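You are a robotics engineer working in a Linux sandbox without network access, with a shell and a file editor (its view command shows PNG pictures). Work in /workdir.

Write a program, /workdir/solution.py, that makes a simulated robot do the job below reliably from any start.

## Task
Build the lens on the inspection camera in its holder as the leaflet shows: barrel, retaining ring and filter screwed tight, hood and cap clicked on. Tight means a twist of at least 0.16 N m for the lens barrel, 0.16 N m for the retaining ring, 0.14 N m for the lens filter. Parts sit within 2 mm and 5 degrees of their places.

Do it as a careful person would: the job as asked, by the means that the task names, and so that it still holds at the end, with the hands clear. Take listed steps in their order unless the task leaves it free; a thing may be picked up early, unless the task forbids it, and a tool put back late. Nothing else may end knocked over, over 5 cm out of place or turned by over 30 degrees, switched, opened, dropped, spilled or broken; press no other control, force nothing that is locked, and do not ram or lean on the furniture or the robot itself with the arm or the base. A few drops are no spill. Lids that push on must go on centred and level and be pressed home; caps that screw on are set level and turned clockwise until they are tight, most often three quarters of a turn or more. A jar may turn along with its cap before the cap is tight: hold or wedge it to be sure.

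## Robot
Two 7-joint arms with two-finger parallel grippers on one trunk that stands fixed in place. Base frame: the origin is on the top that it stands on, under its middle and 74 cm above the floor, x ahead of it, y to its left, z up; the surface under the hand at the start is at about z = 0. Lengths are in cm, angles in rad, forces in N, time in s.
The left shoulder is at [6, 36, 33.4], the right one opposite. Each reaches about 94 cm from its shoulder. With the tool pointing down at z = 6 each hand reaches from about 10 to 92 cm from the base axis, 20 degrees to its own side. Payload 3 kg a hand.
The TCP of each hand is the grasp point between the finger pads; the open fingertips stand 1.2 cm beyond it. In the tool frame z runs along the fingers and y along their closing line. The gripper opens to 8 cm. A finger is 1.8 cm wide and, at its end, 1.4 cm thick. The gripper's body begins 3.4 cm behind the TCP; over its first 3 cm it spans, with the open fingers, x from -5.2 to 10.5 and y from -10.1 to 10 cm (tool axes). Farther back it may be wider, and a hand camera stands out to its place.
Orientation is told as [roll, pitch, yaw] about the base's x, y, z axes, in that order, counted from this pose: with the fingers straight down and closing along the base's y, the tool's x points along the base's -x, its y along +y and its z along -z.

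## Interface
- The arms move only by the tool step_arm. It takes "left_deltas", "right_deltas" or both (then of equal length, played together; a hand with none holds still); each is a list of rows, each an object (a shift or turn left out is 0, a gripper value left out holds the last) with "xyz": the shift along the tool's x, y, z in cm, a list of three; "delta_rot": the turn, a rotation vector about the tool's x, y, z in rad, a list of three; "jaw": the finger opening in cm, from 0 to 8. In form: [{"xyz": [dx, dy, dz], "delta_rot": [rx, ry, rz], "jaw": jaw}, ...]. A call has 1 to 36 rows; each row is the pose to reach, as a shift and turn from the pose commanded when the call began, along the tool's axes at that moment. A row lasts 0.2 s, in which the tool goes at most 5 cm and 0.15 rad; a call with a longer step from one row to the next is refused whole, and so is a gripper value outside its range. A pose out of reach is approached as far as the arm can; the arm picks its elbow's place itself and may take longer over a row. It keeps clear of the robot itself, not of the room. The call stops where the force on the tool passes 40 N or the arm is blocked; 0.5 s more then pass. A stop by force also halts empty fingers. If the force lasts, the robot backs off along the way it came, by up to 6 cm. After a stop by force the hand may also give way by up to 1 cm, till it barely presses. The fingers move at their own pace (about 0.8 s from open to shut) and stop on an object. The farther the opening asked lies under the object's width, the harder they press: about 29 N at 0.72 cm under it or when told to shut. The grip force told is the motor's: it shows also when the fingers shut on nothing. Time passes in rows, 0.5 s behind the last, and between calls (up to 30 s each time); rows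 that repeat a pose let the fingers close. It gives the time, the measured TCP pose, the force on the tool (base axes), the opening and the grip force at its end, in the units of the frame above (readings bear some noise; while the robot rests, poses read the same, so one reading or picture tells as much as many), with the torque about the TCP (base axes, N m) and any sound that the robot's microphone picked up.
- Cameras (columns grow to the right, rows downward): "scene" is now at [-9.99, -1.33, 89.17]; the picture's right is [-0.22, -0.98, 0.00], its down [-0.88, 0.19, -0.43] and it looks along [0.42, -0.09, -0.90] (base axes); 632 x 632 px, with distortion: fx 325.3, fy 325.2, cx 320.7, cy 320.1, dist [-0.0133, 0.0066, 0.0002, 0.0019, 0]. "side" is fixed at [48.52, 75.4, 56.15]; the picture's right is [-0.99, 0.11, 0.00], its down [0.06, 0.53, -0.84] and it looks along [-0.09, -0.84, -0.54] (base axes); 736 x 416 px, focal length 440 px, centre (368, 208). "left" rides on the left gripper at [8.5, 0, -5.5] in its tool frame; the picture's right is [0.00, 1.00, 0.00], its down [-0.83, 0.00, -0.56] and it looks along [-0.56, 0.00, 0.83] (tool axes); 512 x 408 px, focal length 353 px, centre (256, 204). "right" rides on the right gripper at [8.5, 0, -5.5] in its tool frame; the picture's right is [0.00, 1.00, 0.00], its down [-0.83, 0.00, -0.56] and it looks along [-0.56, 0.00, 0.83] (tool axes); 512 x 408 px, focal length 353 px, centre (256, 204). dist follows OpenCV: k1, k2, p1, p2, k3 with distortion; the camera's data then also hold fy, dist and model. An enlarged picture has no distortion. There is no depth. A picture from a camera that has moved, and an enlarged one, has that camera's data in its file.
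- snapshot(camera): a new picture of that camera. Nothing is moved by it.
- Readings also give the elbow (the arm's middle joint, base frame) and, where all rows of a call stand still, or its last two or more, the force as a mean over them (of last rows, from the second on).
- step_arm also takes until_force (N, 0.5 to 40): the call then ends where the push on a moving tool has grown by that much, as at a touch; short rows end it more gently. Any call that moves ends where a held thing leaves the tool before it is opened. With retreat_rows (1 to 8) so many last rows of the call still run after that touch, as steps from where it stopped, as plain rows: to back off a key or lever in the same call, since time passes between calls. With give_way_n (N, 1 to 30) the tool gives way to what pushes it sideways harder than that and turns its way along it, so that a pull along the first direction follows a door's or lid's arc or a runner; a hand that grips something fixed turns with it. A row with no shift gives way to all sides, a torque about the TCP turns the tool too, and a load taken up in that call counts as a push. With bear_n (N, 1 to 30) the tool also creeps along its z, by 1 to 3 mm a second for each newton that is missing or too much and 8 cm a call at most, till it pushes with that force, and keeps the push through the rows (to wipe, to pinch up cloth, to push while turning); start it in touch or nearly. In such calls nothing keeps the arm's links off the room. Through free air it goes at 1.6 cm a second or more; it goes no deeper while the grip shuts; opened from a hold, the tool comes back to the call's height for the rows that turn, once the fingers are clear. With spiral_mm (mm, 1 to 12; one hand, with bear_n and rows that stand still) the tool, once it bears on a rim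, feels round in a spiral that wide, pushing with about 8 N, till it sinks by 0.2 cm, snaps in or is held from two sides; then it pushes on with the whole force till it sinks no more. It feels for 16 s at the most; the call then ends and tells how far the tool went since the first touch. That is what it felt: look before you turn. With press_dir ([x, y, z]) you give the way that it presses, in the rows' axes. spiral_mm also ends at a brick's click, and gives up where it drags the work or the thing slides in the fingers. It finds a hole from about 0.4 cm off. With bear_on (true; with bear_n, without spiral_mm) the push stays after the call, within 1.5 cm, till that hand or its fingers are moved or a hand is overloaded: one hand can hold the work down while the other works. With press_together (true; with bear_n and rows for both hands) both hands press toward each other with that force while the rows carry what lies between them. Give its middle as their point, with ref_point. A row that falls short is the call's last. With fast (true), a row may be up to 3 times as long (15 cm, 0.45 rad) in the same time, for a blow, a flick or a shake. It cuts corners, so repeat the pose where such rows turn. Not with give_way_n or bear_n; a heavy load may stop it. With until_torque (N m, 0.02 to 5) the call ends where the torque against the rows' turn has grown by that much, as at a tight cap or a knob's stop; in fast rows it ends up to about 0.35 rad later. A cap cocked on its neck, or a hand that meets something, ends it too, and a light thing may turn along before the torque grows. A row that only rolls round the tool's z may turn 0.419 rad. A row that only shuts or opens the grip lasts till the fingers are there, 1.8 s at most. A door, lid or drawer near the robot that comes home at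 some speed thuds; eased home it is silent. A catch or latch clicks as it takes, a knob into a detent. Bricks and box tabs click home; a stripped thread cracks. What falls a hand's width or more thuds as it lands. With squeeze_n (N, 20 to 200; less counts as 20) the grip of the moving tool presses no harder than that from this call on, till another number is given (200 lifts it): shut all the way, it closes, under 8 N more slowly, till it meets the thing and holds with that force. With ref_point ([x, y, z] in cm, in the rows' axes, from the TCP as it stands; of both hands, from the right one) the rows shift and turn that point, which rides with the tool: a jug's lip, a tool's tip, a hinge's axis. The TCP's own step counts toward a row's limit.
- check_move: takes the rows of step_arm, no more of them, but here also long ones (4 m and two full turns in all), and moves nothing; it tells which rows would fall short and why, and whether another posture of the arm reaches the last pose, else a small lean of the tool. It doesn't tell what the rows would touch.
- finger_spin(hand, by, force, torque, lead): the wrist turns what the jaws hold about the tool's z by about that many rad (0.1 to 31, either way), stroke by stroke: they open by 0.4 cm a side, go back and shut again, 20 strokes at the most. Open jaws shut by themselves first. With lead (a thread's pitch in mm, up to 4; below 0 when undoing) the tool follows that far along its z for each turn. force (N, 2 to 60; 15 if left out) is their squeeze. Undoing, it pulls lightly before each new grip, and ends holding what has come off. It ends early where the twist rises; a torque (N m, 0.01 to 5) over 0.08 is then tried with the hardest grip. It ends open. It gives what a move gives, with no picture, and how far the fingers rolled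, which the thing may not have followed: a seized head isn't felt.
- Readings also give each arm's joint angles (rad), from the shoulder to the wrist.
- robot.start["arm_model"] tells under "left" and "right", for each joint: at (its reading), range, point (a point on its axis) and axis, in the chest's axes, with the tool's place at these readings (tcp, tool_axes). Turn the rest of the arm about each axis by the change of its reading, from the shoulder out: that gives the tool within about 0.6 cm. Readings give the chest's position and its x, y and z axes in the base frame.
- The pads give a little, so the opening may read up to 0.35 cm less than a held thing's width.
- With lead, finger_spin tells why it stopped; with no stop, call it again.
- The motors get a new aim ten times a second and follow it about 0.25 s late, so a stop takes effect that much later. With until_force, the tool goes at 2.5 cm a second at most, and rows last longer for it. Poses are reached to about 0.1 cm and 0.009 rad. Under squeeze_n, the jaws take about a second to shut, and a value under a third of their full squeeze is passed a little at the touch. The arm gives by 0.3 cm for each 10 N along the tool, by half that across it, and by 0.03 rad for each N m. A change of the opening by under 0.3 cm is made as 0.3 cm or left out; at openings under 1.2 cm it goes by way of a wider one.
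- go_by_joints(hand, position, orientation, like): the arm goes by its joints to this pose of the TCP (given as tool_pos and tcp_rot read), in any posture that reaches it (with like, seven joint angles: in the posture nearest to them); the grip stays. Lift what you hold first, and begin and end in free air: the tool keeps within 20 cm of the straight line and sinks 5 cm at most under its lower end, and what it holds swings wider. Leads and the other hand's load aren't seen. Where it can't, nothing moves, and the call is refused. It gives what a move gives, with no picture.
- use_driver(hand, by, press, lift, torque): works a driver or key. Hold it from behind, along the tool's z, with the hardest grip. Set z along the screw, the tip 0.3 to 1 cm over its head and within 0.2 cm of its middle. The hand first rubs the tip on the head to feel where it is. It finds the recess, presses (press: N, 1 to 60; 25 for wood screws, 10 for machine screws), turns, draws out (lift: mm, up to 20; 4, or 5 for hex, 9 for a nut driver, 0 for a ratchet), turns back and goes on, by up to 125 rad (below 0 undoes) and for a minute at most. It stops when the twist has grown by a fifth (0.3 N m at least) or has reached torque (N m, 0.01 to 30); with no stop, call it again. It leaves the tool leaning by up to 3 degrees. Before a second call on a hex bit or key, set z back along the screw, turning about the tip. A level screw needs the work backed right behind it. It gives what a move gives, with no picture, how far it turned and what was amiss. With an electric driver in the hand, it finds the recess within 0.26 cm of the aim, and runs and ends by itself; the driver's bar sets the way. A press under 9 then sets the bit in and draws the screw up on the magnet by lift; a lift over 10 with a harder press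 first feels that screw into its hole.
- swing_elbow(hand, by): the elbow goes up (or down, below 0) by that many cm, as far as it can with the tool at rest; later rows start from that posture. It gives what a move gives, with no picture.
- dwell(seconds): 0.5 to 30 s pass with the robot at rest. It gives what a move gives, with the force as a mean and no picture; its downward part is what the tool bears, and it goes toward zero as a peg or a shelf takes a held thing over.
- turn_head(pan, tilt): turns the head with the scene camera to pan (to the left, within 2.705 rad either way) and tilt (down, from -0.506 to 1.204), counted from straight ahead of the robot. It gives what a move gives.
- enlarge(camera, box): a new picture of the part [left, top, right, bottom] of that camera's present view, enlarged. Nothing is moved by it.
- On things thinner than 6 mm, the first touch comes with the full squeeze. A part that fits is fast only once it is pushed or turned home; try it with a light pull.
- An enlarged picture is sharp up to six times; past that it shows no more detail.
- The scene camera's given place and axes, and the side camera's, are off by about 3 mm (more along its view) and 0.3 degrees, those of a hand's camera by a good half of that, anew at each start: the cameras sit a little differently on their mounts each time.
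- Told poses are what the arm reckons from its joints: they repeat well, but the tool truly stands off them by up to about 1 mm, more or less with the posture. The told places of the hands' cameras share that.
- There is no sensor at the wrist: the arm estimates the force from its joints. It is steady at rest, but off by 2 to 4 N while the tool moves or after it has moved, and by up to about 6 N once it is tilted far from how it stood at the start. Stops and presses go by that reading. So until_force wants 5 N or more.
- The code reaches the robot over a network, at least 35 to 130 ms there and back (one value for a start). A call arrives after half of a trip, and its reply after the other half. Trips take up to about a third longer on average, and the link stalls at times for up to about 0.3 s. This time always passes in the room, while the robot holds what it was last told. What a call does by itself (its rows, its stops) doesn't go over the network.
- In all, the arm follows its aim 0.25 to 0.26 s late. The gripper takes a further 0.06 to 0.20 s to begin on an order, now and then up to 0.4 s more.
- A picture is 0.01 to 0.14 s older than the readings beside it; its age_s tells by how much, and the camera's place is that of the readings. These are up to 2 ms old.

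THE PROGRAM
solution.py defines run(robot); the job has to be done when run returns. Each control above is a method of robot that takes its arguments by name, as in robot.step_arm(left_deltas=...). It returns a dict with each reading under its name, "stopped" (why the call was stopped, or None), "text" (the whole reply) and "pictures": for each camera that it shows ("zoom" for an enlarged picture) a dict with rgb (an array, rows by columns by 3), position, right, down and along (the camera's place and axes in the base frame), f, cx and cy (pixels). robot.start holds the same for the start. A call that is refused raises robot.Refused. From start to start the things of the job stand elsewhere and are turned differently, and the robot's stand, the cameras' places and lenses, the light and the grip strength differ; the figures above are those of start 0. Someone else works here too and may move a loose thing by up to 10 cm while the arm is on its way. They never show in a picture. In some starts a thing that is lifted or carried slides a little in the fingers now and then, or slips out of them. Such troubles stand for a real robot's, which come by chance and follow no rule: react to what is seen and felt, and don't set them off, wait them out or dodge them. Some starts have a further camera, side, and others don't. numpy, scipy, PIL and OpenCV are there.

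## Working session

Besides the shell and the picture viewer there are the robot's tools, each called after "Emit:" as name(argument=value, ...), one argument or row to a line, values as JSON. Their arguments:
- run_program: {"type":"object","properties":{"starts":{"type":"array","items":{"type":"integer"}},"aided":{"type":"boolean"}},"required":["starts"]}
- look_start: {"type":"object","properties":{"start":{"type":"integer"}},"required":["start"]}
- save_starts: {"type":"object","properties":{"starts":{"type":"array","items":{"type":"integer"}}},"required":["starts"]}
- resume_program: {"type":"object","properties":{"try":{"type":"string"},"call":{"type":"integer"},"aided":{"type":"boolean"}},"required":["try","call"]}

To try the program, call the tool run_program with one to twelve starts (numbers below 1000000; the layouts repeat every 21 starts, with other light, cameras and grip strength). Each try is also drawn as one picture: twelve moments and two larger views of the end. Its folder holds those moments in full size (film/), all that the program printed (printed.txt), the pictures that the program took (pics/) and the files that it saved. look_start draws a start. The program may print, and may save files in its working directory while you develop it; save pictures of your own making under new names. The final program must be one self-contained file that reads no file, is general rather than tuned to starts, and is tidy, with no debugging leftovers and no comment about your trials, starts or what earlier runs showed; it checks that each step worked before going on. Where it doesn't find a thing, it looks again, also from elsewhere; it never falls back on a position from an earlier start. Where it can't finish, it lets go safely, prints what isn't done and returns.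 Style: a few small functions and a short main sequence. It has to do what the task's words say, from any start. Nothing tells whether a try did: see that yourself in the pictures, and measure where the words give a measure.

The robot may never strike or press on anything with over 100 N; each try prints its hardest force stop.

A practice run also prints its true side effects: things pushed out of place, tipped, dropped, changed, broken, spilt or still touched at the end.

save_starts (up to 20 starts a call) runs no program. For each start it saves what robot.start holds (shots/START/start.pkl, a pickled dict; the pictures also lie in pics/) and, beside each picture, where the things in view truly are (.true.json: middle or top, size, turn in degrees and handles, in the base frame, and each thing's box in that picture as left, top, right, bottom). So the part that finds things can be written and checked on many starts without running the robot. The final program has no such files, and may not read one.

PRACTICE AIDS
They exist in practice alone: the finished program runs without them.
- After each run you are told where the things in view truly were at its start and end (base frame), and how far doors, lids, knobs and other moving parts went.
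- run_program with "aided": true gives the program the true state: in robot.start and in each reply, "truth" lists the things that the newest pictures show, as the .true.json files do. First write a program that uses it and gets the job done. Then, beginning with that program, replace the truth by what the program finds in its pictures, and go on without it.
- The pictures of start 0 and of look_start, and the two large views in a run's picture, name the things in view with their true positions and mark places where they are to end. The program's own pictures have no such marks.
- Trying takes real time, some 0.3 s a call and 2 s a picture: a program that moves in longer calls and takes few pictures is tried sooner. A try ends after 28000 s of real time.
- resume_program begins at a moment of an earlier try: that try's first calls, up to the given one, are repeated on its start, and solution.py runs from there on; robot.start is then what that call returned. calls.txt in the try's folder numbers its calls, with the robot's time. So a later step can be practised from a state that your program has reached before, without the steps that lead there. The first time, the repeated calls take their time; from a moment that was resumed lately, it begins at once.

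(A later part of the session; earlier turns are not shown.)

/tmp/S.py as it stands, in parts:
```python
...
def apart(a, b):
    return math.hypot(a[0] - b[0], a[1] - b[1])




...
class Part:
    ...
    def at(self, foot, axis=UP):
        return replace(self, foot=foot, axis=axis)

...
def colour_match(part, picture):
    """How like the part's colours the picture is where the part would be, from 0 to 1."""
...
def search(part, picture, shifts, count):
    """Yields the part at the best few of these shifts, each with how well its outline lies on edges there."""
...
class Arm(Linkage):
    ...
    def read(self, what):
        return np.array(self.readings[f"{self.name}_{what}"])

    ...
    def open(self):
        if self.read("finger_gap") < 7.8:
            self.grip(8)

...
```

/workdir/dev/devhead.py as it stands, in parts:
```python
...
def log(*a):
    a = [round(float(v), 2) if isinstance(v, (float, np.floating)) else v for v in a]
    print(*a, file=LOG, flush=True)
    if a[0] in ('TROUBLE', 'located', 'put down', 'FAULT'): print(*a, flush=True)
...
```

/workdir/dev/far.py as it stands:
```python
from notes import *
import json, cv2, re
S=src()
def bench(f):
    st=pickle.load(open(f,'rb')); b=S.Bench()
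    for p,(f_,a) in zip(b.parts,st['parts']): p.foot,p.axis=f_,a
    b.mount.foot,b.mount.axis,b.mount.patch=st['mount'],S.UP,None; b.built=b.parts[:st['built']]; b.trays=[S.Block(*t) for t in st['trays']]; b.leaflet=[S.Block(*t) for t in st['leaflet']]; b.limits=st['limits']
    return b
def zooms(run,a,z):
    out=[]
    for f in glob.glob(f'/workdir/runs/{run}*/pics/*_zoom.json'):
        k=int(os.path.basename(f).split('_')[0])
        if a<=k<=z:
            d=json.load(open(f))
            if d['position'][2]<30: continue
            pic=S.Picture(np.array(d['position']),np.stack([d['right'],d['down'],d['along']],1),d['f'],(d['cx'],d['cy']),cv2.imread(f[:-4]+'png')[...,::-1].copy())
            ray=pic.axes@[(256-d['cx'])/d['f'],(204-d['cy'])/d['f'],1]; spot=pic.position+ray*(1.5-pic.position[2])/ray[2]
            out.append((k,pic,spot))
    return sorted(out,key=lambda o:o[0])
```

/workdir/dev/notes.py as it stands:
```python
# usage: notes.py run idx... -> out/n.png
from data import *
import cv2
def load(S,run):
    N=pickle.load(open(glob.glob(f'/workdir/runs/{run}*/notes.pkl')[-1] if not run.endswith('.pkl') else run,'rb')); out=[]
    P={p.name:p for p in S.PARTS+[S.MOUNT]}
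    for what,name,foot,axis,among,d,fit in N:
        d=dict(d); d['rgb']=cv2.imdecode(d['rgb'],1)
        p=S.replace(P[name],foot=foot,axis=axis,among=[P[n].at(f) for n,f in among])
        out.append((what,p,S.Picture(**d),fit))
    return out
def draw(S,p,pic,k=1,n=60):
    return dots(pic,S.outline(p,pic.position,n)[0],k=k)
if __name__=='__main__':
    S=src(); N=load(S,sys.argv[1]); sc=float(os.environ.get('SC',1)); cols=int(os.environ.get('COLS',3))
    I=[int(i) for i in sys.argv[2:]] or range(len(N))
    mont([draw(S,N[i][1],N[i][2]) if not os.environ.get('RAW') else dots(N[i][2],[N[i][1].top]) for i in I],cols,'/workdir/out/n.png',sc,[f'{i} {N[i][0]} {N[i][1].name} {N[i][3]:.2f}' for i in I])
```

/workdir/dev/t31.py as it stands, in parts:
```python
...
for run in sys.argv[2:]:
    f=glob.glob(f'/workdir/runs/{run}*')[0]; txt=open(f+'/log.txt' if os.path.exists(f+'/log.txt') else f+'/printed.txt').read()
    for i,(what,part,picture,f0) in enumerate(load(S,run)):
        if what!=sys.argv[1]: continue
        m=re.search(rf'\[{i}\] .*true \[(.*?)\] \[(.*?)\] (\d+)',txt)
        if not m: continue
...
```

View /workdir/out/n.png

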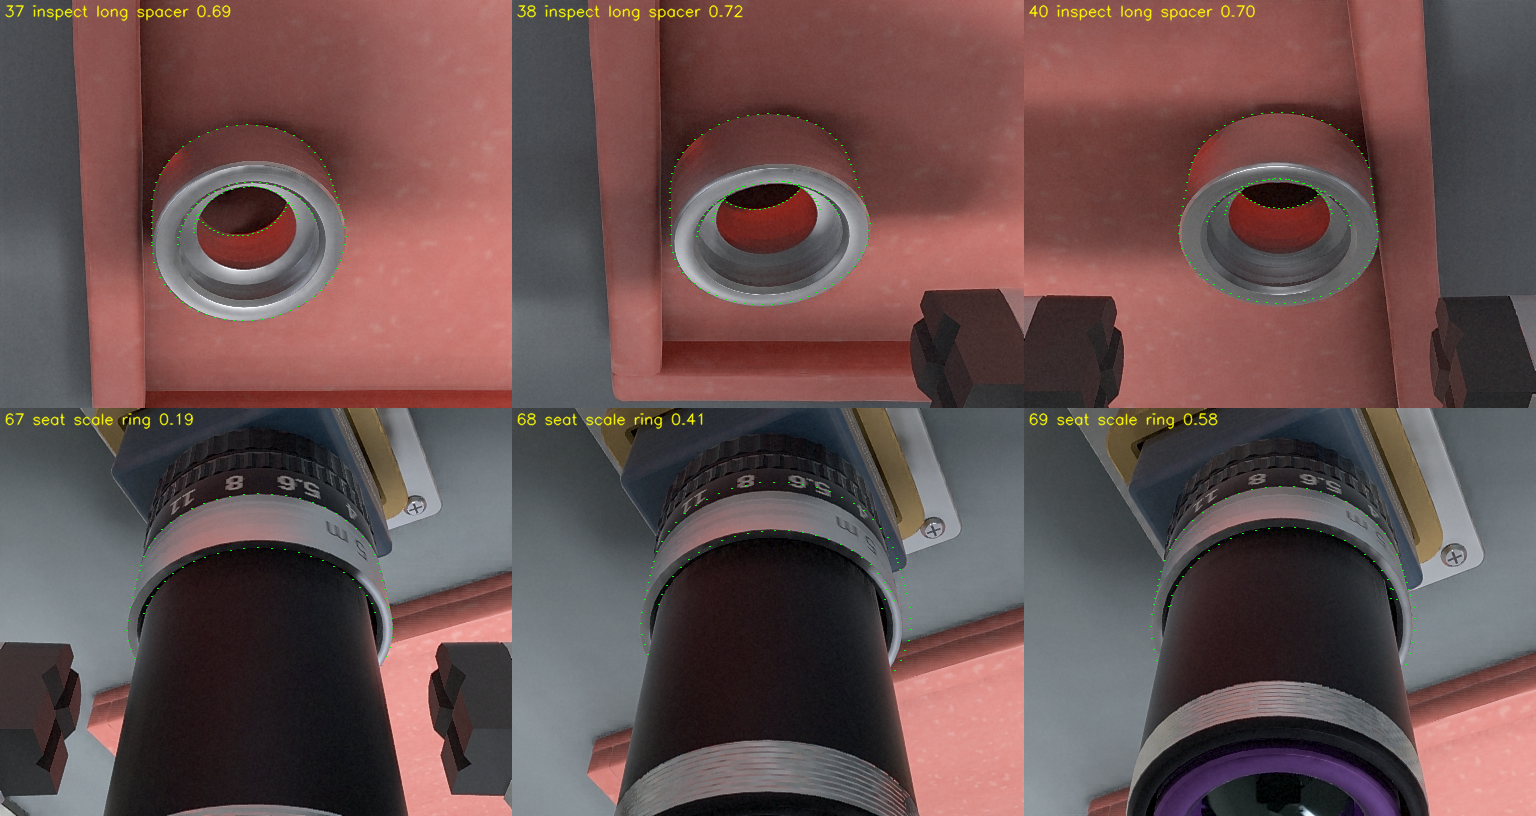

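```bash
cd /workdir && cat > dev/t32.py <<'E'
from far import *
grid,span,recognise=S.grid,S.span,S.recognise
for run in sys.argv[1:]:
    f=glob.glob(f'/workdir/runs/{run}*')[0]; txt=open(f+'/log.txt' if os.path.exists(f+'/log.txt') else f+'/printed.txt').read()
    for i,(what,part,picture,f0) in enumerate(load(S,run)):
        if what!='seat': continue
        m=re.search(rf'\[{i}\] .*true \[(.*?)\] \[(.*?)\] (\d+)',txt)
        if not m: continue
        xy=eval(m[1]); out=[]
        for low in (0,.4,.8):
            e=S.replace(part,foot=np.r_[xy,part.seat+{'set':0,'screw':.3,'click':.15}[part.joint]-low],axis=S.UP,patch=None,among=[a.at(a.foot-low*S.UP) for a in part.among])
            s0,f0=recognise([e],picture,grid(span(0.3, 0.1), span(0.3, 0.1), [0]),e)
            s,fit=recognise([e],picture,grid(span(0.3, 0.1), span(0.3, 0.1), np.arange(0, 1.5, 0.1)),e,rise=.1,lean=.04)
            out.append(f'| {f0:.2f} dz {s0.foot[2]-e.foot[2]:5.2f} xy {S.apart(s0.foot,e.foot):.2f} free {fit:.2f} dz {s.foot[2]-e.foot[2]:5.2f}')
            if low==0: c=S.colour_match(s0,picture)
        print(run[-2:],i,f'{part.name:16s} c {c:.2f}',*out,flush=True)
E
python3 dev/t32.py 042_start26 042_start24 > out/a.txt & python3 dev/t32.py 042_start25 042_start27 > out/b.txt; wait; cat out/a.txt out/b.txt; grep -h "held" runs/042*/log.txt | grep "ring\|hood\|filter\|cap" | sed -E 's/.*held ([a-z ]*) ([0-9.]+) (\[[^]]*\]) (\[[^]]*\]) \| free ([0-9.]+) (\[[^]]*\]) (\[[^]]*\]).*true.*\] ([0-9]+) seen.*/\1 \2 \3 \4 free \5 \6 \7 true \8/' | sort
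```

```text
26 16 rear lens cell   c 1.00 | 0.81 dz  0.02 xy 0.02 free 0.82 dz  0.03 | 0.44 dz  0.02 xy 0.06 free 0.82 dz  0.43 | 0.39 dz  0.01 xy 0.43 free 0.82 dz  0.83
26 21 short spacer     c 1.00 | 0.67 dz -0.00 xy 0.03 free 0.66 dz  0.03 | 0.42 dz -0.00 xy 0.34 free 0.65 dz  0.41 | 0.38 dz -0.00 xy 0.46 free 0.65 dz  0.81
26 26 second lens cell c 1.00 | 0.74 dz  0.02 xy 0.04 free 0.77 dz  0.03 | 0.44 dz  0.01 xy 0.13 free 0.77 dz  0.43 | 0.50 dz -0.01 xy 0.02 free 0.77 dz  0.83
26 31 aperture stop    c 1.00 | 0.67 dz  0.02 xy 0.06 free 0.67 dz  0.02 | 0.41 dz  0.00 xy 0.01 free 0.67 dz  0.40 | 0.44 dz  0.01 xy 0.48 free 0.66 dz  0.82
26 36 third lens cell  c 1.00 | 0.47 dz  0.01 xy 0.22 free 0.52 dz  0.20 | 0.42 dz -0.00 xy 0.44 free 0.49 dz  0.57 | 0.32 dz -0.00 xy 0.12 free 0.52 dz  1.00
26 43 long spacer      c 1.00 | 0.73 dz  0.02 xy 0.11 free 0.74 dz  0.02 | 0.38 dz -0.01 xy 0.16 free 0.73 dz  0.42 | 0.28 dz -0.00 xy 0.28 free 0.73 dz  0.82
26 48 front lens cell  c 0.93 | 0.78 dz -0.01 xy 0.02 free 0.78 dz -0.02 | 0.38 dz -0.01 xy 0.33 free 0.78 dz  0.38 | 0.23 dz  0.01 xy 0.58 free 0.78 dz  0.78
26 57 lens barrel      c 1.00 | 0.70 dz -0.01 xy 0.07 free 0.71 dz -0.01 | 0.48 dz  0.03 xy 0.09 free 0.71 dz  0.39 | 0.42 dz  0.05 xy 0.06 free 0.71 dz  0.79
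26 62 iris ring        c 0.99 | 0.63 dz  0.00 xy 0.07 free 0.75 dz  0.08 | 0.47 dz  0.00 xy 0.29 free 0.75 dz  0.48 | 0.43 dz  0.00 xy 0.41 free 0.75 dz  0.88
26 67 scale ring       c 1.00 | 0.38 dz -0.00 xy 0.16 free 0.20 dz  0.25 | 0.34 dz  0.01 xy 0.15 free 0.51 dz  0.09 | 0.48 dz  0.01 xy 0.03 free 0.51 dz  0.09
26 68 scale ring       c 0.97 | 0.34 dz -0.00 xy 0.17 free 0.33 dz  0.05 | 0.39 dz -0.00 xy 0.12 free 0.44 dz  0.04 | 0.45 dz  0.01 xy 0.05 free 0.49 dz  0.05
26 69 scale ring       c 0.98 | 0.37 dz  0.00 xy 0.21 free 0.62 dz  0.15 | 0.42 dz  0.00 xy 0.03 free 0.62 dz  0.55 | 0.53 dz  0.01 xy 0.06 free 0.62 dz  0.95
26 70 scale ring       c 0.97 | 0.36 dz -0.00 xy 0.42 free 0.16 dz  0.10 | 0.40 dz  0.00 xy 0.15 free 0.34 dz  0.08 | 0.44 dz  0.01 xy 0.06 free 0.45 dz  0.06
26 71 scale ring       c 0.98 | 0.38 dz -0.00 xy 0.19 free 0.36 dz  0.22 | 0.36 dz -0.00 xy 0.11 free 0.45 dz  0.02 | 0.50 dz  0.01 xy 0.05 free 0.53 dz  0.04
26 76 focus ring       c 1.00 | 0.55 dz  0.05 xy 0.05 free 0.61 dz  0.10 | 0.63 dz -0.01 xy 0.43 free 0.61 dz  0.50 | 0.46 dz  0.00 xy 0.31 free 0.58 dz  0.90
26 81 retaining ring   c 0.65 | 0.33 dz  0.03 xy 0.16 free 0.50 dz  0.09 | 0.20 dz -0.01 xy 0.37 free 0.47 dz  0.49 | 0.11 dz -0.00 xy 0.09 free 0.46 dz  0.89
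26 86 lens filter      c 0.99 | 0.72 dz -0.11 xy 0.05 free 0.73 dz -0.12 | 0.34 dz  0.01 xy 0.07 free 0.40 dz  0.20 | 0.36 dz -0.03 xy 0.30 free 0.37 dz  0.62
26 91 lens hood        c 1.00 | 0.73 dz  0.01 xy 0.02 free 0.69 dz  0.01 | 0.33 dz  0.02 xy 0.28 free 0.58 dz  0.41 | 0.30 dz -0.00 xy 0.08 free 0.58 dz  0.81
26 100 dust cap         c 0.97 | 0.83 dz -0.00 xy 0.01 free 0.83 dz -0.00 | 0.29 dz  0.01 xy 0.22 free 0.75 dz  0.40 | 0.19 dz  0.00 xy 0.03 free 0.75 dz  0.80
24 16 rear lens cell   c 1.00 | 0.81 dz  0.01 xy 0.04 free 0.82 dz  0.02 | 0.48 dz  0.01 xy 0.12 free 0.82 dz  0.42 | 0.47 dz  0.00 xy 0.12 free 0.82 dz  0.82
24 21 short spacer     c 1.00 | 0.63 dz -0.00 xy 0.08 free 0.65 dz -0.00 | 0.45 dz  0.00 xy 0.31 free 0.66 dz  0.38 | 0.37 dz  0.01 xy 0.43 free 0.66 dz  0.77
24 26 second lens cell c 1.00 | 0.74 dz  0.02 xy 0.11 free 0.78 dz  0.03 | 0.45 dz  0.02 xy 0.17 free 0.79 dz  0.43 | 0.50 dz  0.00 xy 0.08 free 0.79 dz  0.83
24 31 aperture stop    c 1.00 | 0.68 dz -0.01 xy 0.08 free 0.71 dz -0.02 | 0.48 dz  0.01 xy 0.10 free 0.71 dz  0.38 | 0.47 dz -0.00 xy 0.36 free 0.71 dz  0.78
24 36 third lens cell  c 1.00 | 0.73 dz  0.01 xy 0.08 free 0.79 dz -0.00 | 0.47 dz  0.02 xy 0.14 free 0.78 dz  0.40 | 0.37 dz -0.01 xy 0.04 free 0.78 dz  0.80
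24 41 long spacer      c 1.00 | 0.67 dz -0.01 xy 0.05 free 0.67 dz -0.01 | 0.48 dz  0.02 xy 0.11 free 0.67 dz  0.39 | 0.28 dz -0.01 xy 0.15 free 0.67 dz  0.79
24 46 front lens cell  c 1.00 | 0.78 dz -0.03 xy 0.06 free 0.80 dz -0.03 | 0.42 dz -0.01 xy 0.14 free 0.80 dz  0.37 | 0.31 dz  0.00 xy 0.05 free 0.80 dz  0.77
24 59 lens barrel      c 1.00 | 0.46 dz -0.06 xy 0.10 free 0.46 dz -0.07 | 0.33 dz  0.03 xy 0.24 free 0.46 dz  0.33 | 0.38 dz -0.01 xy 0.13 free 0.46 dz  0.73
24 64 iris ring        c 1.00 | 0.60 dz  0.00 xy 0.07 free 0.67 dz  0.06 | 0.50 dz  0.00 xy 0.19 free 0.68 dz  0.46 | 0.50 dz -0.01 xy 0.03 free 0.67 dz  0.86
24 73 scale ring       c 0.97 | 0.35 dz  0.00 xy 0.17 free 0.35 dz  0.02 | 0.29 dz -0.00 xy 0.25 free 0.30 dz -0.03 | 0.48 dz  0.00 xy 0.04 free 0.48 dz -0.00
24 74 scale ring       c 0.98 | 0.44 dz -0.01 xy 0.01 free 0.62 dz  0.10 | 0.41 dz -0.00 xy 0.09 free 0.62 dz  0.50 | 0.46 dz  0.01 xy 0.02 free 0.62 dz  0.90
24 79 focus ring       c 1.00 | 0.75 dz  0.04 xy 0.04 free 0.78 dz  0.06 | 0.42 dz  0.03 xy 0.05 free 0.78 dz  0.46 | 0.44 dz  0.02 xy 0.29 free 0.74 dz  0.86
24 84 retaining ring   c 1.00 | 0.68 dz -0.06 xy 0.05 free 0.68 dz -0.06 | 0.43 dz -0.01 xy 0.06 free 0.68 dz  0.34 | 0.25 dz  0.03 xy 0.38 free 0.66 dz  0.74
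24 89 lens filter      c 1.00 | 0.57 dz -0.09 xy 0.06 free 0.66 dz -0.11 | 0.47 dz  0.02 xy 0.03 free 0.62 dz  0.23 | 0.33 dz  0.01 xy 0.11 free 0.62 dz  0.63
24 94 lens hood        c 1.00 | 0.77 dz -0.10 xy 0.04 free 0.77 dz -0.10 | 0.37 dz  0.04 xy 0.18 free 0.65 dz  0.30 | 0.36 dz  0.01 xy 0.42 free 0.65 dz  0.70
24 99 dust cap         c 1.00 | 0.78 dz -0.05 xy 0.04 free 0.87 dz -0.07 | 0.38 dz  0.00 xy 0.15 free 0.76 dz  0.33 | 0.27 dz -0.00 xy 0.53 free 0.76 dz  0.73
25 16 rear lens cell   c 1.00 | 0.80 dz -0.01 xy 0.04 free 0.82 dz -0.01 | 0.46 dz -0.01 xy 0.15 free 0.83 dz  0.38 | 0.46 dz -0.00 xy 0.05 free 0.83 dz  0.78
25 21 short spacer     c 1.00 | 0.64 dz  0.01 xy 0.08 free 0.64 dz  0.02 | 0.47 dz  0.01 xy 0.35 free 0.62 dz  0.41 | 0.36 dz -0.01 xy 0.04 free 0.62 dz  0.81
25 26 second lens cell c 1.00 | 0.76 dz  0.01 xy 0.06 free 0.78 dz  0.03 | 0.47 dz  0.02 xy 0.09 free 0.79 dz  0.43 | 0.47 dz -0.01 xy 0.09 free 0.79 dz  0.83
25 42 aperture stop    c 1.00 | 0.68 dz -0.01 xy 0.03 free 0.72 dz -0.01 | 0.48 dz  0.01 xy 0.02 free 0.71 dz  0.38 | 0.46 dz  0.00 xy 0.37 free 0.71 dz  0.78
25 47 third lens cell  c 1.00 | 0.68 dz -0.00 xy 0.10 free 0.76 dz -0.03 | 0.48 dz  0.00 xy 0.07 free 0.77 dz  0.37 | 0.37 dz -0.01 xy 0.39 free 0.76 dz  0.77
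25 52 long spacer      c 1.00 | 0.66 dz -0.01 xy 0.08 free 0.66 dz -0.01 | 0.36 dz -0.01 xy 0.15 free 0.66 dz  0.39 | 0.37 dz -0.00 xy 0.53 free 0.66 dz  0.79
25 57 front lens cell  c 1.00 | 0.80 dz -0.03 xy 0.09 free 0.80 dz -0.04 | 0.45 dz -0.00 xy 0.09 free 0.79 dz  0.36 | 0.32 dz -0.00 xy 0.53 free 0.80 dz  0.76
25 66 lens barrel      c 1.00 | 0.69 dz -0.03 xy 0.04 free 0.69 dz -0.03 | 0.42 dz -0.01 xy 0.21 free 0.69 dz  0.37 | 0.39 dz  0.02 xy 0.02 free 0.69 dz  0.77
25 77 iris ring        c 1.00 | 0.69 dz  0.01 xy 0.09 free 0.72 dz  0.05 | 0.52 dz -0.00 xy 0.27 free 0.72 dz  0.45 | 0.55 dz  0.00 xy 0.07 free 0.72 dz  0.85
25 82 scale ring       c 0.95 | 0.64 dz  0.02 xy 0.04 free 0.77 dz  0.08 | 0.33 dz -0.00 xy 0.03 free 0.77 dz  0.48 | 0.45 dz  0.01 xy 0.09 free 0.76 dz  0.88
25 87 focus ring       c 1.00 | 0.70 dz  0.02 xy 0.04 free 0.69 dz  0.03 | 0.63 dz -0.01 xy 0.34 free 0.70 dz  0.43 | 0.38 dz -0.00 xy 0.04 free 0.62 dz  0.78
25 92 retaining ring   c 1.00 | 0.59 dz -0.03 xy 0.05 free 0.61 dz -0.03 | 0.44 dz  0.01 xy 0.07 free 0.59 dz  0.37 | 0.33 dz  0.02 xy 0.31 free 0.56 dz  0.77
25 97 lens filter      c 1.00 | 0.70 dz -0.07 xy 0.10 free 0.74 dz -0.09 | 0.39 dz -0.01 xy 0.05 free 0.67 dz  0.32 | 0.38 dz -0.01 xy 0.16 free 0.63 dz  0.64
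25 108 lens hood        c 1.00 | 0.74 dz -0.10 xy 0.06 free 0.78 dz -0.10 | 0.44 dz  0.04 xy 0.16 free 0.69 dz  0.30 | 0.34 dz -0.02 xy 0.39 free 0.69 dz  0.70
25 117 dust cap         c 1.00 | 0.84 dz  0.02 xy 0.08 free 0.84 dz  0.02 | 0.32 dz  0.01 xy 0.23 free 0.78 dz  0.42 | 0.32 dz -0.00 xy 0.50 free 0.78 dz  0.82
27 16 rear lens cell   c 1.00 | 0.79 dz  0.03 xy 0.07 free 0.81 dz  0.05 | 0.45 dz  0.01 xy 0.35 free 0.81 dz  0.45 | 0.47 dz  0.00 xy 0.06 free 0.81 dz  0.85
27 21 short spacer     c 1.00 | 0.61 dz  0.04 xy 0.12 free 0.64 dz  0.07 | 0.44 dz  0.02 xy 0.13 free 0.65 dz  0.45 | 0.38 dz  0.01 xy 0.43 free 0.64 dz  0.87
27 26 second lens cell c 1.00 | 0.66 dz  0.04 xy 0.08 free 0.75 dz  0.06 | 0.44 dz  0.02 xy 0.36 free 0.74 dz  0.46 | 0.47 dz  0.00 xy 0.08 free 0.74 dz  0.86
27 31 aperture stop    c 1.00 | 0.62 dz  0.03 xy 0.05 free 0.67 dz  0.03 | 0.47 dz  0.00 xy 0.34 free 0.67 dz  0.43 | 0.39 dz -0.00 xy 0.29 free 0.66 dz  0.83
27 40 third lens cell  c 1.00 | 0.64 dz  0.03 xy 0.08 free 0.71 dz  0.05 | 0.44 dz -0.01 xy 0.11 free 0.71 dz  0.45 | 0.44 dz -0.01 xy 0.12 free 0.71 dz  0.85
27 49 long spacer      c 1.00 | 0.67 dz  0.04 xy 0.16 free 0.69 dz  0.05 | 0.37 dz -0.00 xy 0.07 free 0.69 dz  0.45 | 0.28 dz  0.01 xy 0.34 free 0.69 dz  0.85
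27 54 front lens cell  c 1.00 | 0.81 dz  0.00 xy 0.13 free 0.81 dz  0.01 | 0.37 dz -0.00 xy 0.27 free 0.81 dz  0.40 | 0.35 dz  0.01 xy 0.59 free 0.81 dz  0.80
27 63 lens barrel      c 1.00 | 0.73 dz  0.01 xy 0.05 free 0.74 dz  0.01 | 0.54 dz  0.02 xy 0.05 free 0.74 dz  0.41 | 0.49 dz  0.06 xy 0.06 free 0.74 dz  0.81
27 72 iris ring        c 1.00 | 0.63 dz  0.00 xy 0.01 free 0.68 dz  0.11 | 0.48 dz  0.01 xy 0.23 free 0.68 dz  0.51 | 0.48 dz -0.00 xy 0.05 free 0.68 dz  0.91
27 81 scale ring       c 1.00 | 0.29 dz -0.00 xy 0.18 free 0.46 dz -0.11 | 0.43 dz  0.01 xy 0.37 free 0.56 dz  0.26 | 0.50 dz  0.01 xy 0.05 free 0.60 dz  0.03
27 86 focus ring       c 1.00 | 0.59 dz  0.00 xy 0.07 free 0.67 dz  0.10 | 0.55 dz  0.01 xy 0.35 free 0.68 dz  0.50 | 0.55 dz -0.00 xy 0.39 free 0.55 dz -0.03
27 91 retaining ring   c 0.99 | 0.62 dz -0.00 xy 0.09 free 0.59 dz -0.02 | 0.43 dz  0.02 xy 0.10 free 0.56 dz  0.38 | 0.32 dz  0.01 xy 0.37 free 0.56 dz  0.78
27 96 lens filter      c 1.00 | 0.73 dz -0.07 xy 0.10 free 0.74 dz -0.07 | 0.45 dz  0.01 xy 0.07 free 0.74 dz  0.33 | 0.39 dz -0.00 xy 0.47 free 0.61 dz  0.66
27 101 lens hood        c 1.00 | 0.70 dz -0.01 xy 0.07 free 0.71 dz -0.01 | 0.44 dz  0.00 xy 0.04 free 0.63 dz  0.39 | 0.36 dz -0.01 xy 0.38 free 0.63 dz  0.79
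27 106 dust cap         c 1.00 | 0.83 dz  0.03 xy 0.05 free 0.84 dz  0.04 | 0.37 dz -0.00 xy 0.36 free 0.77 dz  0.44 | 0.32 dz  0.00 xy 0.35 free 0.77 dz  0.84
dust cap 0.4 [ 0.04  0.03 -0.01] [ 0.08  0.06 -0.03] free 0.41 [ 0.05  0.03 -0.01] [ 0.07  0.06 -0.02] true 1
dust cap 0.45 [-0.06 -0.04  0.02] [ 0.45  0.15 -0.15] free 0.46 [-0.21 -0.04  0.06] [-0.77  0.21  0.26] true 0
dust cap 0.48 [ 0.   -0.05  0.03] [0.13 0.32 0.  ] free 0.52 [-0.03 -0.05  0.06] [0.59 0.35 0.01] true 0
dust cap 0.51 [ 0.05 -0.    0.04] [-0.5   0.31  0.  ] free 0.61 [-0.03 -0.01  0.1 ] [0.29 0.14 0.  ] true 0
dust cap 0.55 [-0.04  0.02  0.03] [-0.27  0.21  0.  ] free 0.58 [-0.1   0.02  0.08] [0.33 0.18 0.  ] true 0
dust cap 0.56 [0.   0.02 0.01] [ 0.13  0.07 -0.  ] free 0.63 [-0.02  0.02  0.03] [0.39 0.07 0.  ] true 0
dust cap 0.61 [ 0.08 -0.02  0.05] [-0.7  -0.07 -0.  ] free 0.66 [ 0.05 -0.03  0.07] [-0.34 -0.04 -0.  ] true 1
dust cap 0.62 [-0.04 -0.05 -0.02] [0.38 0.24 0.  ] free 0.64 [-0.02 -0.05 -0.04] [0.18 0.25 0.  ] true 0
focus ring 0.61 [ 0.   -0.02 -0.05] [ 0.89 -0.1   0.  ] free 0.69 [ 0.02 -0.03 -0.1 ] [ 1.36 -0.12  0.01] true 0
focus ring 0.61 [-0.02 -0.02 -0.05] [0.83 0.1  0.  ] free 0.69 [-0.   -0.03 -0.06] [0.87 0.13 0.  ] true 0
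focus ring 0.65 [-0.03 -0.    0.02] [0.81 0.37 0.01] free 0.66 [-0.03 -0.    0.02] [0.82 0.39 0.01] true 0
focus ring 0.66 [-0.03 -0.04 -0.02] [1.29 0.22 0.02] free 0.7 [-0.03 -0.04 -0.03] [1.31 0.34 0.02] true 0
iris ring 0.35 [-0.02 -0.05 -0.02] [-2.53  0.76 -0.03] free 0.55 [ 0.1  -0.03 -0.  ] [-6.78  0.14  0.15] true 8
iris ring 0.48 [-0.05 -0.02 -0.01] [1.94 0.27 0.03] free 0.49 [-0.05 -0.02 -0.01] [1.94 0.27 0.03] true 0
iris ring 0.5 [-0.07 -0.04 -0.02] [-0.05  0.2   0.  ] free 0.57 [-0.23 -0.12  0.13] [ 0.13  0.5  -0.01] true 2
iris ring 0.54 [0.04 0.07 0.02] [ 1.97 -0.07  0.04] free 0.58 [0.01 0.07 0.05] [ 2.02 -0.17  0.04] true 0
iris ring 0.56 [ 0.03 -0.07  0.02] [-0.1  -0.11  0.03] free 0.59 [ 0.01 -0.07 -0.01] [ 0.79 -0.34 -0.25] true 0
iris ring 0.56 [-0.04 -0.03  0.02] [ 1.71 -0.05  0.02] free 0.58 [-0.05 -0.03  0.03] [ 1.75 -0.06  0.02] true 0
iris ring 0.56 [-0.06 -0.03  0.01] [1.82 0.39 0.03] free 0.59 [-0.21 -0.07  0.13] [2.02 0.63 0.04] true 0
iris ring 0.59 [ 0.02 -0.02 -0.01] [1.72 0.13 0.03] free 0.59 [ 0.02 -0.02 -0.01] [1.72 0.13 0.03] true 0
iris ring 0.59 [-0.01  0.01 -0.04] [ 0.12  0.55 -0.04] free 0.6 [-0.02  0.   -0.03] [ 0.19  0.55 -0.06] true 0
lens filter 0.34 [ 0.   -0.02  0.01] [-0.67  0.18  0.  ] free 0.4 [ 0.03 -0.02  0.02] [ 1.17 -1.11  0.03] true 0
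lens filter 0.49 [-0.06  0.01  0.02] [-0.63 -0.22  0.  ] free 0.49 [-0.16  0.02  0.11] [1.46 0.94 0.03] true 0
lens filter 0.57 [-0.01 -0.    0.02] [-0.64  0.05  0.  ] free 0.58 [-0.02 -0.01  0.03] [-0.61  0.08  0.  ] true 0
lens filter 0.58 [-0.01 -0.01  0.04] [-1.3   0.65  0.02] free 0.58 [-0.01 -0.01  0.04] [-1.3   0.65  0.02] true 1
lens hood 0.59 [ 0.04  0.01 -0.01] [-0.07  0.02 -0.  ] free 0.64 [ 0.04  0.01 -0.01] [-0.08 -0.14  0.  ] true 0
lens hood 0.59 [-0.03 -0.    0.04] [-0.14 -0.12  0.  ] free 0.6 [-0.03 -0.    0.03] [-0.2  -0.17  0.  ] true 0
lens hood 0.6 [-0.04  0.01  0.05] [ 0.3  -0.29  0.  ] free 0.61 [-0.01  0.01 -0.05] [1.19 0.02 0.01] true 0
lens hood 0.61 [-0.04 -0.03 -0.02] [ 1.14 -0.12  0.02] free 0.65 [-0.02 -0.03 -0.03] [1.16 0.07 0.02] true 0
lens hood 0.64 [ 0.   -0.03  0.06] [ 0.26 -0.21  0.  ] free 0.65 [ 0.02 -0.03  0.05] [-0.41  0.11  0.  ] true 0
lens hood 0.67 [-0.05 -0.02  0.01] [0.58 0.   0.  ] free 0.68 [-0.05 -0.02  0.01] [0.57 0.07 0.  ] true 0
retaining ring 0.39 [-0.01 -0.01  0.  ] [1.99 0.05 0.04] free 0.44 [-0.07  0.    0.13] [ 0.72 -0.1   0.01] true 0
retaining ring 0.45 [-0.06 -0.04  0.05] [ 0.87 -0.02  0.  ] free 0.45 [-0.13 -0.06  0.05] [1.91 0.28 0.03] true 0
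retaining ring 0.46 [ 0.01 -0.04  0.01] [ 2.12 -0.27  0.05] free 0.47 [ 0.02 -0.04  0.01] [ 2.12 -0.21  0.05] true 0
retaining ring 0.46 [-0.06 -0.01  0.01] [ 1.03 -0.09  0.01] free 0.53 [-0.02 -0.02 -0.02] [-0.43  0.3   0.  ] true 0
scale ring 0.56 [-0.03 -0.05  0.  ] [ 1.32 -0.11  0.01] free 0.59 [-0.02 -0.05 -0.01] [ 1.37 -0.31  0.01] true 0
scale ring 0.58 [-0.04  0.   -0.03] [1.44 0.01 0.02] free 0.63 [-0.18  0.07  0.11] [ 1.3  -1.24  0.03] true 0
scale ring 0.59 [-0.   -0.05 -0.04] [1.44 0.47 0.02] free 0.6 [ 0.02 -0.04 -0.06] [1.41 0.38 0.01] true 0
scale ring 0.61 [-0.06  0.01 -0.  ] [1.51 0.1  0.03] free 0.61 [-0.06  0.01 -0.01] [1.49 0.13 0.03] true 0
scale ring 0.67 [-0.03  0.1  -0.01] [ 0.21  0.24 -0.1 ] free 0.69 [-0.03  0.1   0.  ] [ 0.02  0.3  -0.01] true 0
scale ring 0.71 [ 0.03 -0.   -0.08] [ 1.57 -0.29  0.6 ] free 0.85 [ 0.05 -0.   -0.11] [ 0.74 -0.38  0.28] true 0
scale ring 0.71 [0.01 0.01 0.  ] [-0.77 -0.09 -0.3 ] free 0.71 [ 0.02  0.01 -0.  ] [-0.85 -0.1  -0.33] true 2
scale ring 0.73 [ 0.03 -0.01  0.03] [-0.13 -0.24  0.06] free 0.73 [ 0.02 -0.01  0.03] [-0.11 -0.23  0.05] true 0
```

```bash
cd /workdir && ls && wc -l src/*.py && cat dev/mk.sh && cat dev/devhead.py && cat dev/r1.py && cat src/a_head.py src/b_parts.py
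```

```text
__pycache__
dev
old
out
pics
runs
shots
solution.py
src
start0
   78 src/a_head.py
  110 src/b_parts.py
  221 src/c_vision.py
  220 src/d_bench.py
  292 src/e_arm.py
  197 src/f_plan.py
  401 src/g_job.py
 1519 total
#!/bin/bash
cd /workdir; cat src/*.py dev/devhead.py dev/${1:-r1}.py > solution.py; python3 -m py_compile solution.py && echo built


import pickle, time, os
np.set_printoptions(precision=2, suppress=True, linewidth=200)
LOG = open('log.txt', 'w')
def log(*a):
    a = [round(float(v), 2) if isinstance(v, (float, np.floating)) else v for v in a]
    print(*a, file=LOG, flush=True)
    if a[0] in ('TROUBLE', 'located', 'put down', 'FAULT'): print(*a, flush=True)
def plain(p): return {k: getattr(p, k) for k in ('position', 'axes', 'f', 'centre', 'rgb')}
NOTES = []; TRUTH = [{}]
def note(picture, seen, what, *a):
    log(f"  [{len(NOTES)}]", what, seen.name, *a, *(["| true", t['centre'][:2], t['foot_top_z'], t['tilt'], "seen", seen.middle[:2], seen.foot[2]] if (t := TRUTH[0].get(seen.name)) else []))
    d = plain(picture); d['rgb'] = cv2.imencode('.png', d['rgb'])[1]
    NOTES.append((what, seen.name, seen.foot, seen.axis, [(p.name, p.foot) for p in seen.among], d, a[0]))
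class Counted:
    def __init__(s, robot): s.r = robot; s.start = robot.start; s.n = 0; s.last = {}; s.clock = 0
    def __getattr__(s, k):
        f = getattr(s.r, k)
        if not callable(f) or k == 'Refused': return f
        def g(**a):
            r = f(**a); s.n += 1
            for line_ in r['text'].split('\n'):
                if any(w in line_.lower() for w in ('sound', 'heard', 'click', 'thud', 'crack')): log('   ~', s.n, line_[:200])
            if r.get('stopped'): log('   !', s.n, k, r["stopped"].replace("; the commanded pose now lies on the row's line, as far along as the tool got", "").replace("the force on the tool changed by as much as was asked", "touch")[:200])
            if k == 'enlarge' and 'truth' in r: s.truth = {t['name']: t for t in r['truth']}; TRUTH[0] = s.truth
            s.last = r; s.clock = r.get('clock', s.clock); return r
        return g
def save_state(job, robot, tag):
    b = job.bench
    st = dict(n=robot.n, model=robot.start['arm_model'], chest=robot.start['chest position'], parts=[(p.foot, p.axis) for p in b.parts], mount=b.mount.foot, built=len(b.built),
              trays=[(t.middle, t.axes, t.half, t.rounding) for t in b.trays], leaflet=[(t.middle, t.axes, t.half, t.rounding) for t in b.leaflet], limits=b.limits,
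              arms=[(a.camera_error, a.mount, a.offsets, a.aim, a.load and (a.load.name, a.load.foot, a.load.axis)) for a in job.arms], readings={k: v for k, v in job.arms[0].readings.items() if k.startswith(('left_', 'right_'))},
              active=job.active and job.active.name)
    pickle.dump(st, open(f'state_{tag}.pkl', 'wb')); log('STATE', tag, 'call', robot.n, 'clock', robot.clock)
def load_state(robot, f):
    st = pickle.load(open(f, 'rb')); robot.n = st['n']
    robot.start = {'arm_model': st['model'], 'chest position': st['chest'], **st['readings'], **{k: v for k, v in robot.start.items() if k.startswith(('left_', 'right_'))}}
    job = Job(robot); b = job.bench
    for p, (f_, a) in zip(b.parts, st['parts']): p.foot, p.axis = f_, a
    b.mount.foot, b.mount.axis, b.mount.patch = st['mount'], UP, None; b.built = b.parts[:st['built']]; b.trays = [Block(*t) for t in st['trays']]; b.leaflet = [Block(*t) for t in st['leaflet']]; b.limits = st['limits']
    for a, (e, m, o, aim, load) in zip(job.arms, st['arms']):
        a.camera_error, a.mount, a.offsets, a.aim = e, m, o, aim
        if load: a.load = [p for p in b.parts if p.name == load[0]][0].at(*load[1:])
        if a.name == st['active']: job.active = a
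    return job


def run(robot):
    robot = Counted(robot); t0 = time.time()
    job = load_state(robot, '/workdir/dev/state.pkl') if robot.start['clock'] > 1 else Job(robot)
    try:
        if job.bench.mount.foot is None:
            job.persist(job.survey); save_state(job, robot, 0)
        while job.bench.loose():
            job.persist(job.build_next); save_state(job, robot, len(job.bench.built))
    except Trouble as trouble:
        print("GAVE UP", trouble)
    finally:
        save_state(job, robot, 'end')
        pickle.dump(NOTES, open('notes.pkl', 'wb'))
    job.persist(job.park)
    print("END calls", robot.n, "real", round(time.time() - t0), "cpu", round(time.process_time()))
"""Builds the lens on the inspection camera, part by part in the leaflet's order.

Lengths are in cm and angles in rad, in the base frame. Every part is a solid of revolution: it is
found and measured by fitting the outline of its cross-section to the hand cameras' pictures.
"""
import copy
import heapq
import itertools
import math
import re
from dataclasses import dataclass, replace
from functools import cached_property

import cv2
import numpy as np
from scipy.ndimage import maximum_filter
from scipy.optimize import least_squares, linear_sum_assignment
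from scipy.spatial.transform import Rotation

UP = np.array([0.0, 0.0, 1.0])
deg = math.radians


class Trouble(Exception):
    """A step did not work."""


# ---------------------------------------------------------------- geometry

def unit(v):
    v = np.asarray(v, float)
    return v / (np.linalg.norm(v, axis=-1, keepdims=True) + 1e-12)


def turn(rotvec):
    return cv2.Rodrigues(np.asarray(rotvec, float))[0]


def rotvec(R):
    return Rotation.from_matrix(R).as_rotvec()


def aligning(a, b):
    """The least turn that takes direction a to b."""
    return Rotation.align_vectors([b], [a])[0].as_matrix()


def heading(yaw):
    return np.array([math.cos(yaw), math.sin(yaw), 0.0])


def tool_axes(yaw, tilt=0.0):
    """Fingers down and closing level; a positive tilt lifts the hand's camera side."""
    return turn(yaw * UP) @ turn([0, tilt, 0]) @ np.diag([-1.0, 1.0, -1.0])


def yaw_of(R):
    return math.atan2(-R[0, 1], R[1, 1])


def axes_about(axis):
    x = unit(np.cross([0, 1, 0] if abs(axis[1]) < 0.9 else [1, 0, 0], axis))
    return np.stack([x, np.cross(axis, x), axis], 1)


def grid(*values):
    return np.stack(np.meshgrid(*values, indexing="ij"), -1).reshape(-1, len(values))


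def span(reach, step):
    n = math.ceil(reach / step)
    return np.arange(-n, n + 1) * step


def apart(a, b):
    return math.hypot(a[0] - b[0], a[1] - b[1])




# ---------------------------------------------------------------- the parts

@dataclass(eq=False)
class Part:
    name: str
    profile: list                   # the cross-section's corners (radius, height), anticlockwise
    colour: tuple
    seat: float = 0.0               # height of its foot once built in
    grip: float = 0.6               # height of the fingertips over its foot
    joint: str = "set"              # or "screw" or "click"
    patch: tuple = None             # radius, height and colour of a second colour on it
    bands: tuple = ()               # radius and height of the circles at which its colour changes
    ends_alike: bool = False
    astray: bool = False            # once lost, it may rest in any way
    foot: np.ndarray = None
    axis: np.ndarray = None
    among: tuple = ()               # other parts that may hide some of it

    def __post_init__(self):
        self.profile = np.array(self.profile, float)
        self.radius, self.height = self.profile.max(0)
        r, z = self.profile.T
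        self.width = 2 * r[z >= self.grip].max()                # between the fingers
        self.shoulder = z[2 * r > self.width - 0.05].max()      # up to where it is that wide
        self.jaw = 2 * self.radius + 1.4                        # an opening that clears it
        self.tall = self.height > 2 * self.radius

    @property
    def middle(self):
        return self.foot + self.axis * self.height / 2

    @property
    def top(self):
        return self.foot + self.axis * self.height

    @property
    def depth(self):
        """How far under its middle its lowest point is."""
        r, z = self.profile.T
        return max(r * math.hypot(*self.axis[:2]) + (self.height / 2 - z) * self.axis[2])

    @property
    def lowest(self):
        return self.middle[2] - self.depth

    def at(self, foot, axis=UP):
        return replace(self, foot=foot, axis=axis)

    def turned(self, axis):
        return self.at(self.middle - axis * self.height / 2, axis)

    def swung(self, by, pivot):
        return self.at(pivot + turn(by) @ (self.foot - pivot), turn(by) @ self.axis)

    def centred(self):
        """As the closing fingers leave it, in the tool's frame."""
        return self.at(self.foot * [1, 0, 1], unit(self.axis * [1, 0, 1]))

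    def move_to(self, seen):
        self.foot, self.axis = (seen.foot, seen.axis) if seen else (None, None)

    def lying(self, yaw):
        """Its axis when it lies on its side."""
        return min((unit(heading(yaw) + slope * UP) for slope in span(0.06, 0.015)), key=lambda a: self.at(UP, a).depth)

    def settled(self, axis):
        """The axis nearest to this one with which it rests on the bench."""
        return np.sign(axis[2]) * UP if abs(axis[2]) > 0.7 else self.lying(math.atan2(axis[1], axis[0]))

    def resting(self, place, axis=UP):
        return self.at(place + self.at(place, axis).depth * UP - axis * self.height / 2, axis)


def cell(height, bore):
    return [(bore, 0), (1.1, 0), (1.2, 0.1), (1.2, 0.4), (1.65, 0.4), (1.7, 0.45), (1.7, height - 0.05),
            (1.65, height), (1.33, height), (1.24, height - 0.09), (1.24, height - 0.45), (bore, height - 0.45)]


def ring(height, *band):
    return [(2.1, 0), (2.35, 0), *band, (2.35, height - 0.04), (2.31, height), (2.14, height), (2.1, height - 0.04)]


BLACK, SILVER = (26, 26, 26), (175, 175, 175)
MOUNT = Part("camera's mount", [(0, 0), (1.75, 0), (1.75, 0.54), (1.69, 0.6), (1.32, 0.6), (1.24, 0.52), (1.24, 0.1), (0, 0.1)],
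             SILVER, 4.6, patch=(3.3, -2.4, (170, 135, 75)))
PARTS = [
    Part("rear lens cell", cell(1.4, 0), (125, 29, 23), 4.8),
    Part("short spacer", cell(1.2, 0.95), (150, 115, 35), 5.8),
    Part("second lens cell", cell(1.6, 0), (38, 80, 155), 6.6),
    Part("aperture stop", cell(1.3, 0.38), BLACK, 7.8),
    Part("third lens cell", cell(1.4, 0), (34, 110, 54), 8.7),
    Part("long spacer", cell(1.8, 0.95), SILVER, 9.7),
    Part("front lens cell", cell(1.6, 0), (105, 58, 128), 11.1),
    Part("lens barrel", [(1.8, 0), (2.39, 0), (2.39, 0.84), (2.33, 0.9), (2.05, 0.9), (2.05, 8.13), (1.98, 8.2), (1.79, 8.2)],
         BLACK, 4.4, 6.0, "screw", (2.05, 7.8, SILVER), [(2.05, 7.43), (2.05, 8.11)]),
    Part("iris ring", ring(1.4, (2.4, 0.08), (2.4, 0.58), (2.35, 0.6)), BLACK, 5.3, 0.7, ends_alike=True),
    Part("scale ring", ring(1.2), SILVER, 6.7, 0.5, ends_alike=True),
    Part("focus ring", ring(3.6, (2.41, 0.3), (2.41, 3.3), (2.35, 3.32)), BLACK, 7.9, 1.8, ends_alike=True),
    Part("retaining ring", [(2.1, 0), (2.35, 0), (2.39, 0.57), (2.39, 1.32), (2.33, 1.41), (2.05, 1.41), (2.05, 1.92), (1.97, 2),
                            (1.68, 2), (1.68, 1.45), (1.4, 1.45), (1.4, 1), (2.1, 1)],
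         (190, 105, 22), 11.7, 0.5, "screw", None, [(2.05, 1.46), (2.05, 1.9)]),
    Part("lens filter", [(2.1, 0), (2.35, 0), (2.39, 0.1), (2.39, 0.82), (2.33, 0.9), (2.03, 0.9), (2.03, 1.4), (1.8, 1.4),
                         (1.8, 1.02), (0, 1.02), (0, 0.6), (2.1, 0.6)], SILVER, 13.14, 0.25, "screw"),
    Part("lens hood", [(2.09, 0), (2.4, 0), (2.4, 0.7), (2.7, 1.3), (2.7, 2.6), (2.52, 2.6), (2.52, 1.3), (2.09, 0.7)],
         BLACK, 14.05, 1.4, "click"),
    Part("dust cap", [(0, 0), (2.47, 0), (2.47, 0.5), (2.69, 0.5), (2.69, 1.2), (2.6, 1.3), (0, 1.3)],
         (205, 168, 48), 16.17, 0.7, "click"),
]
```

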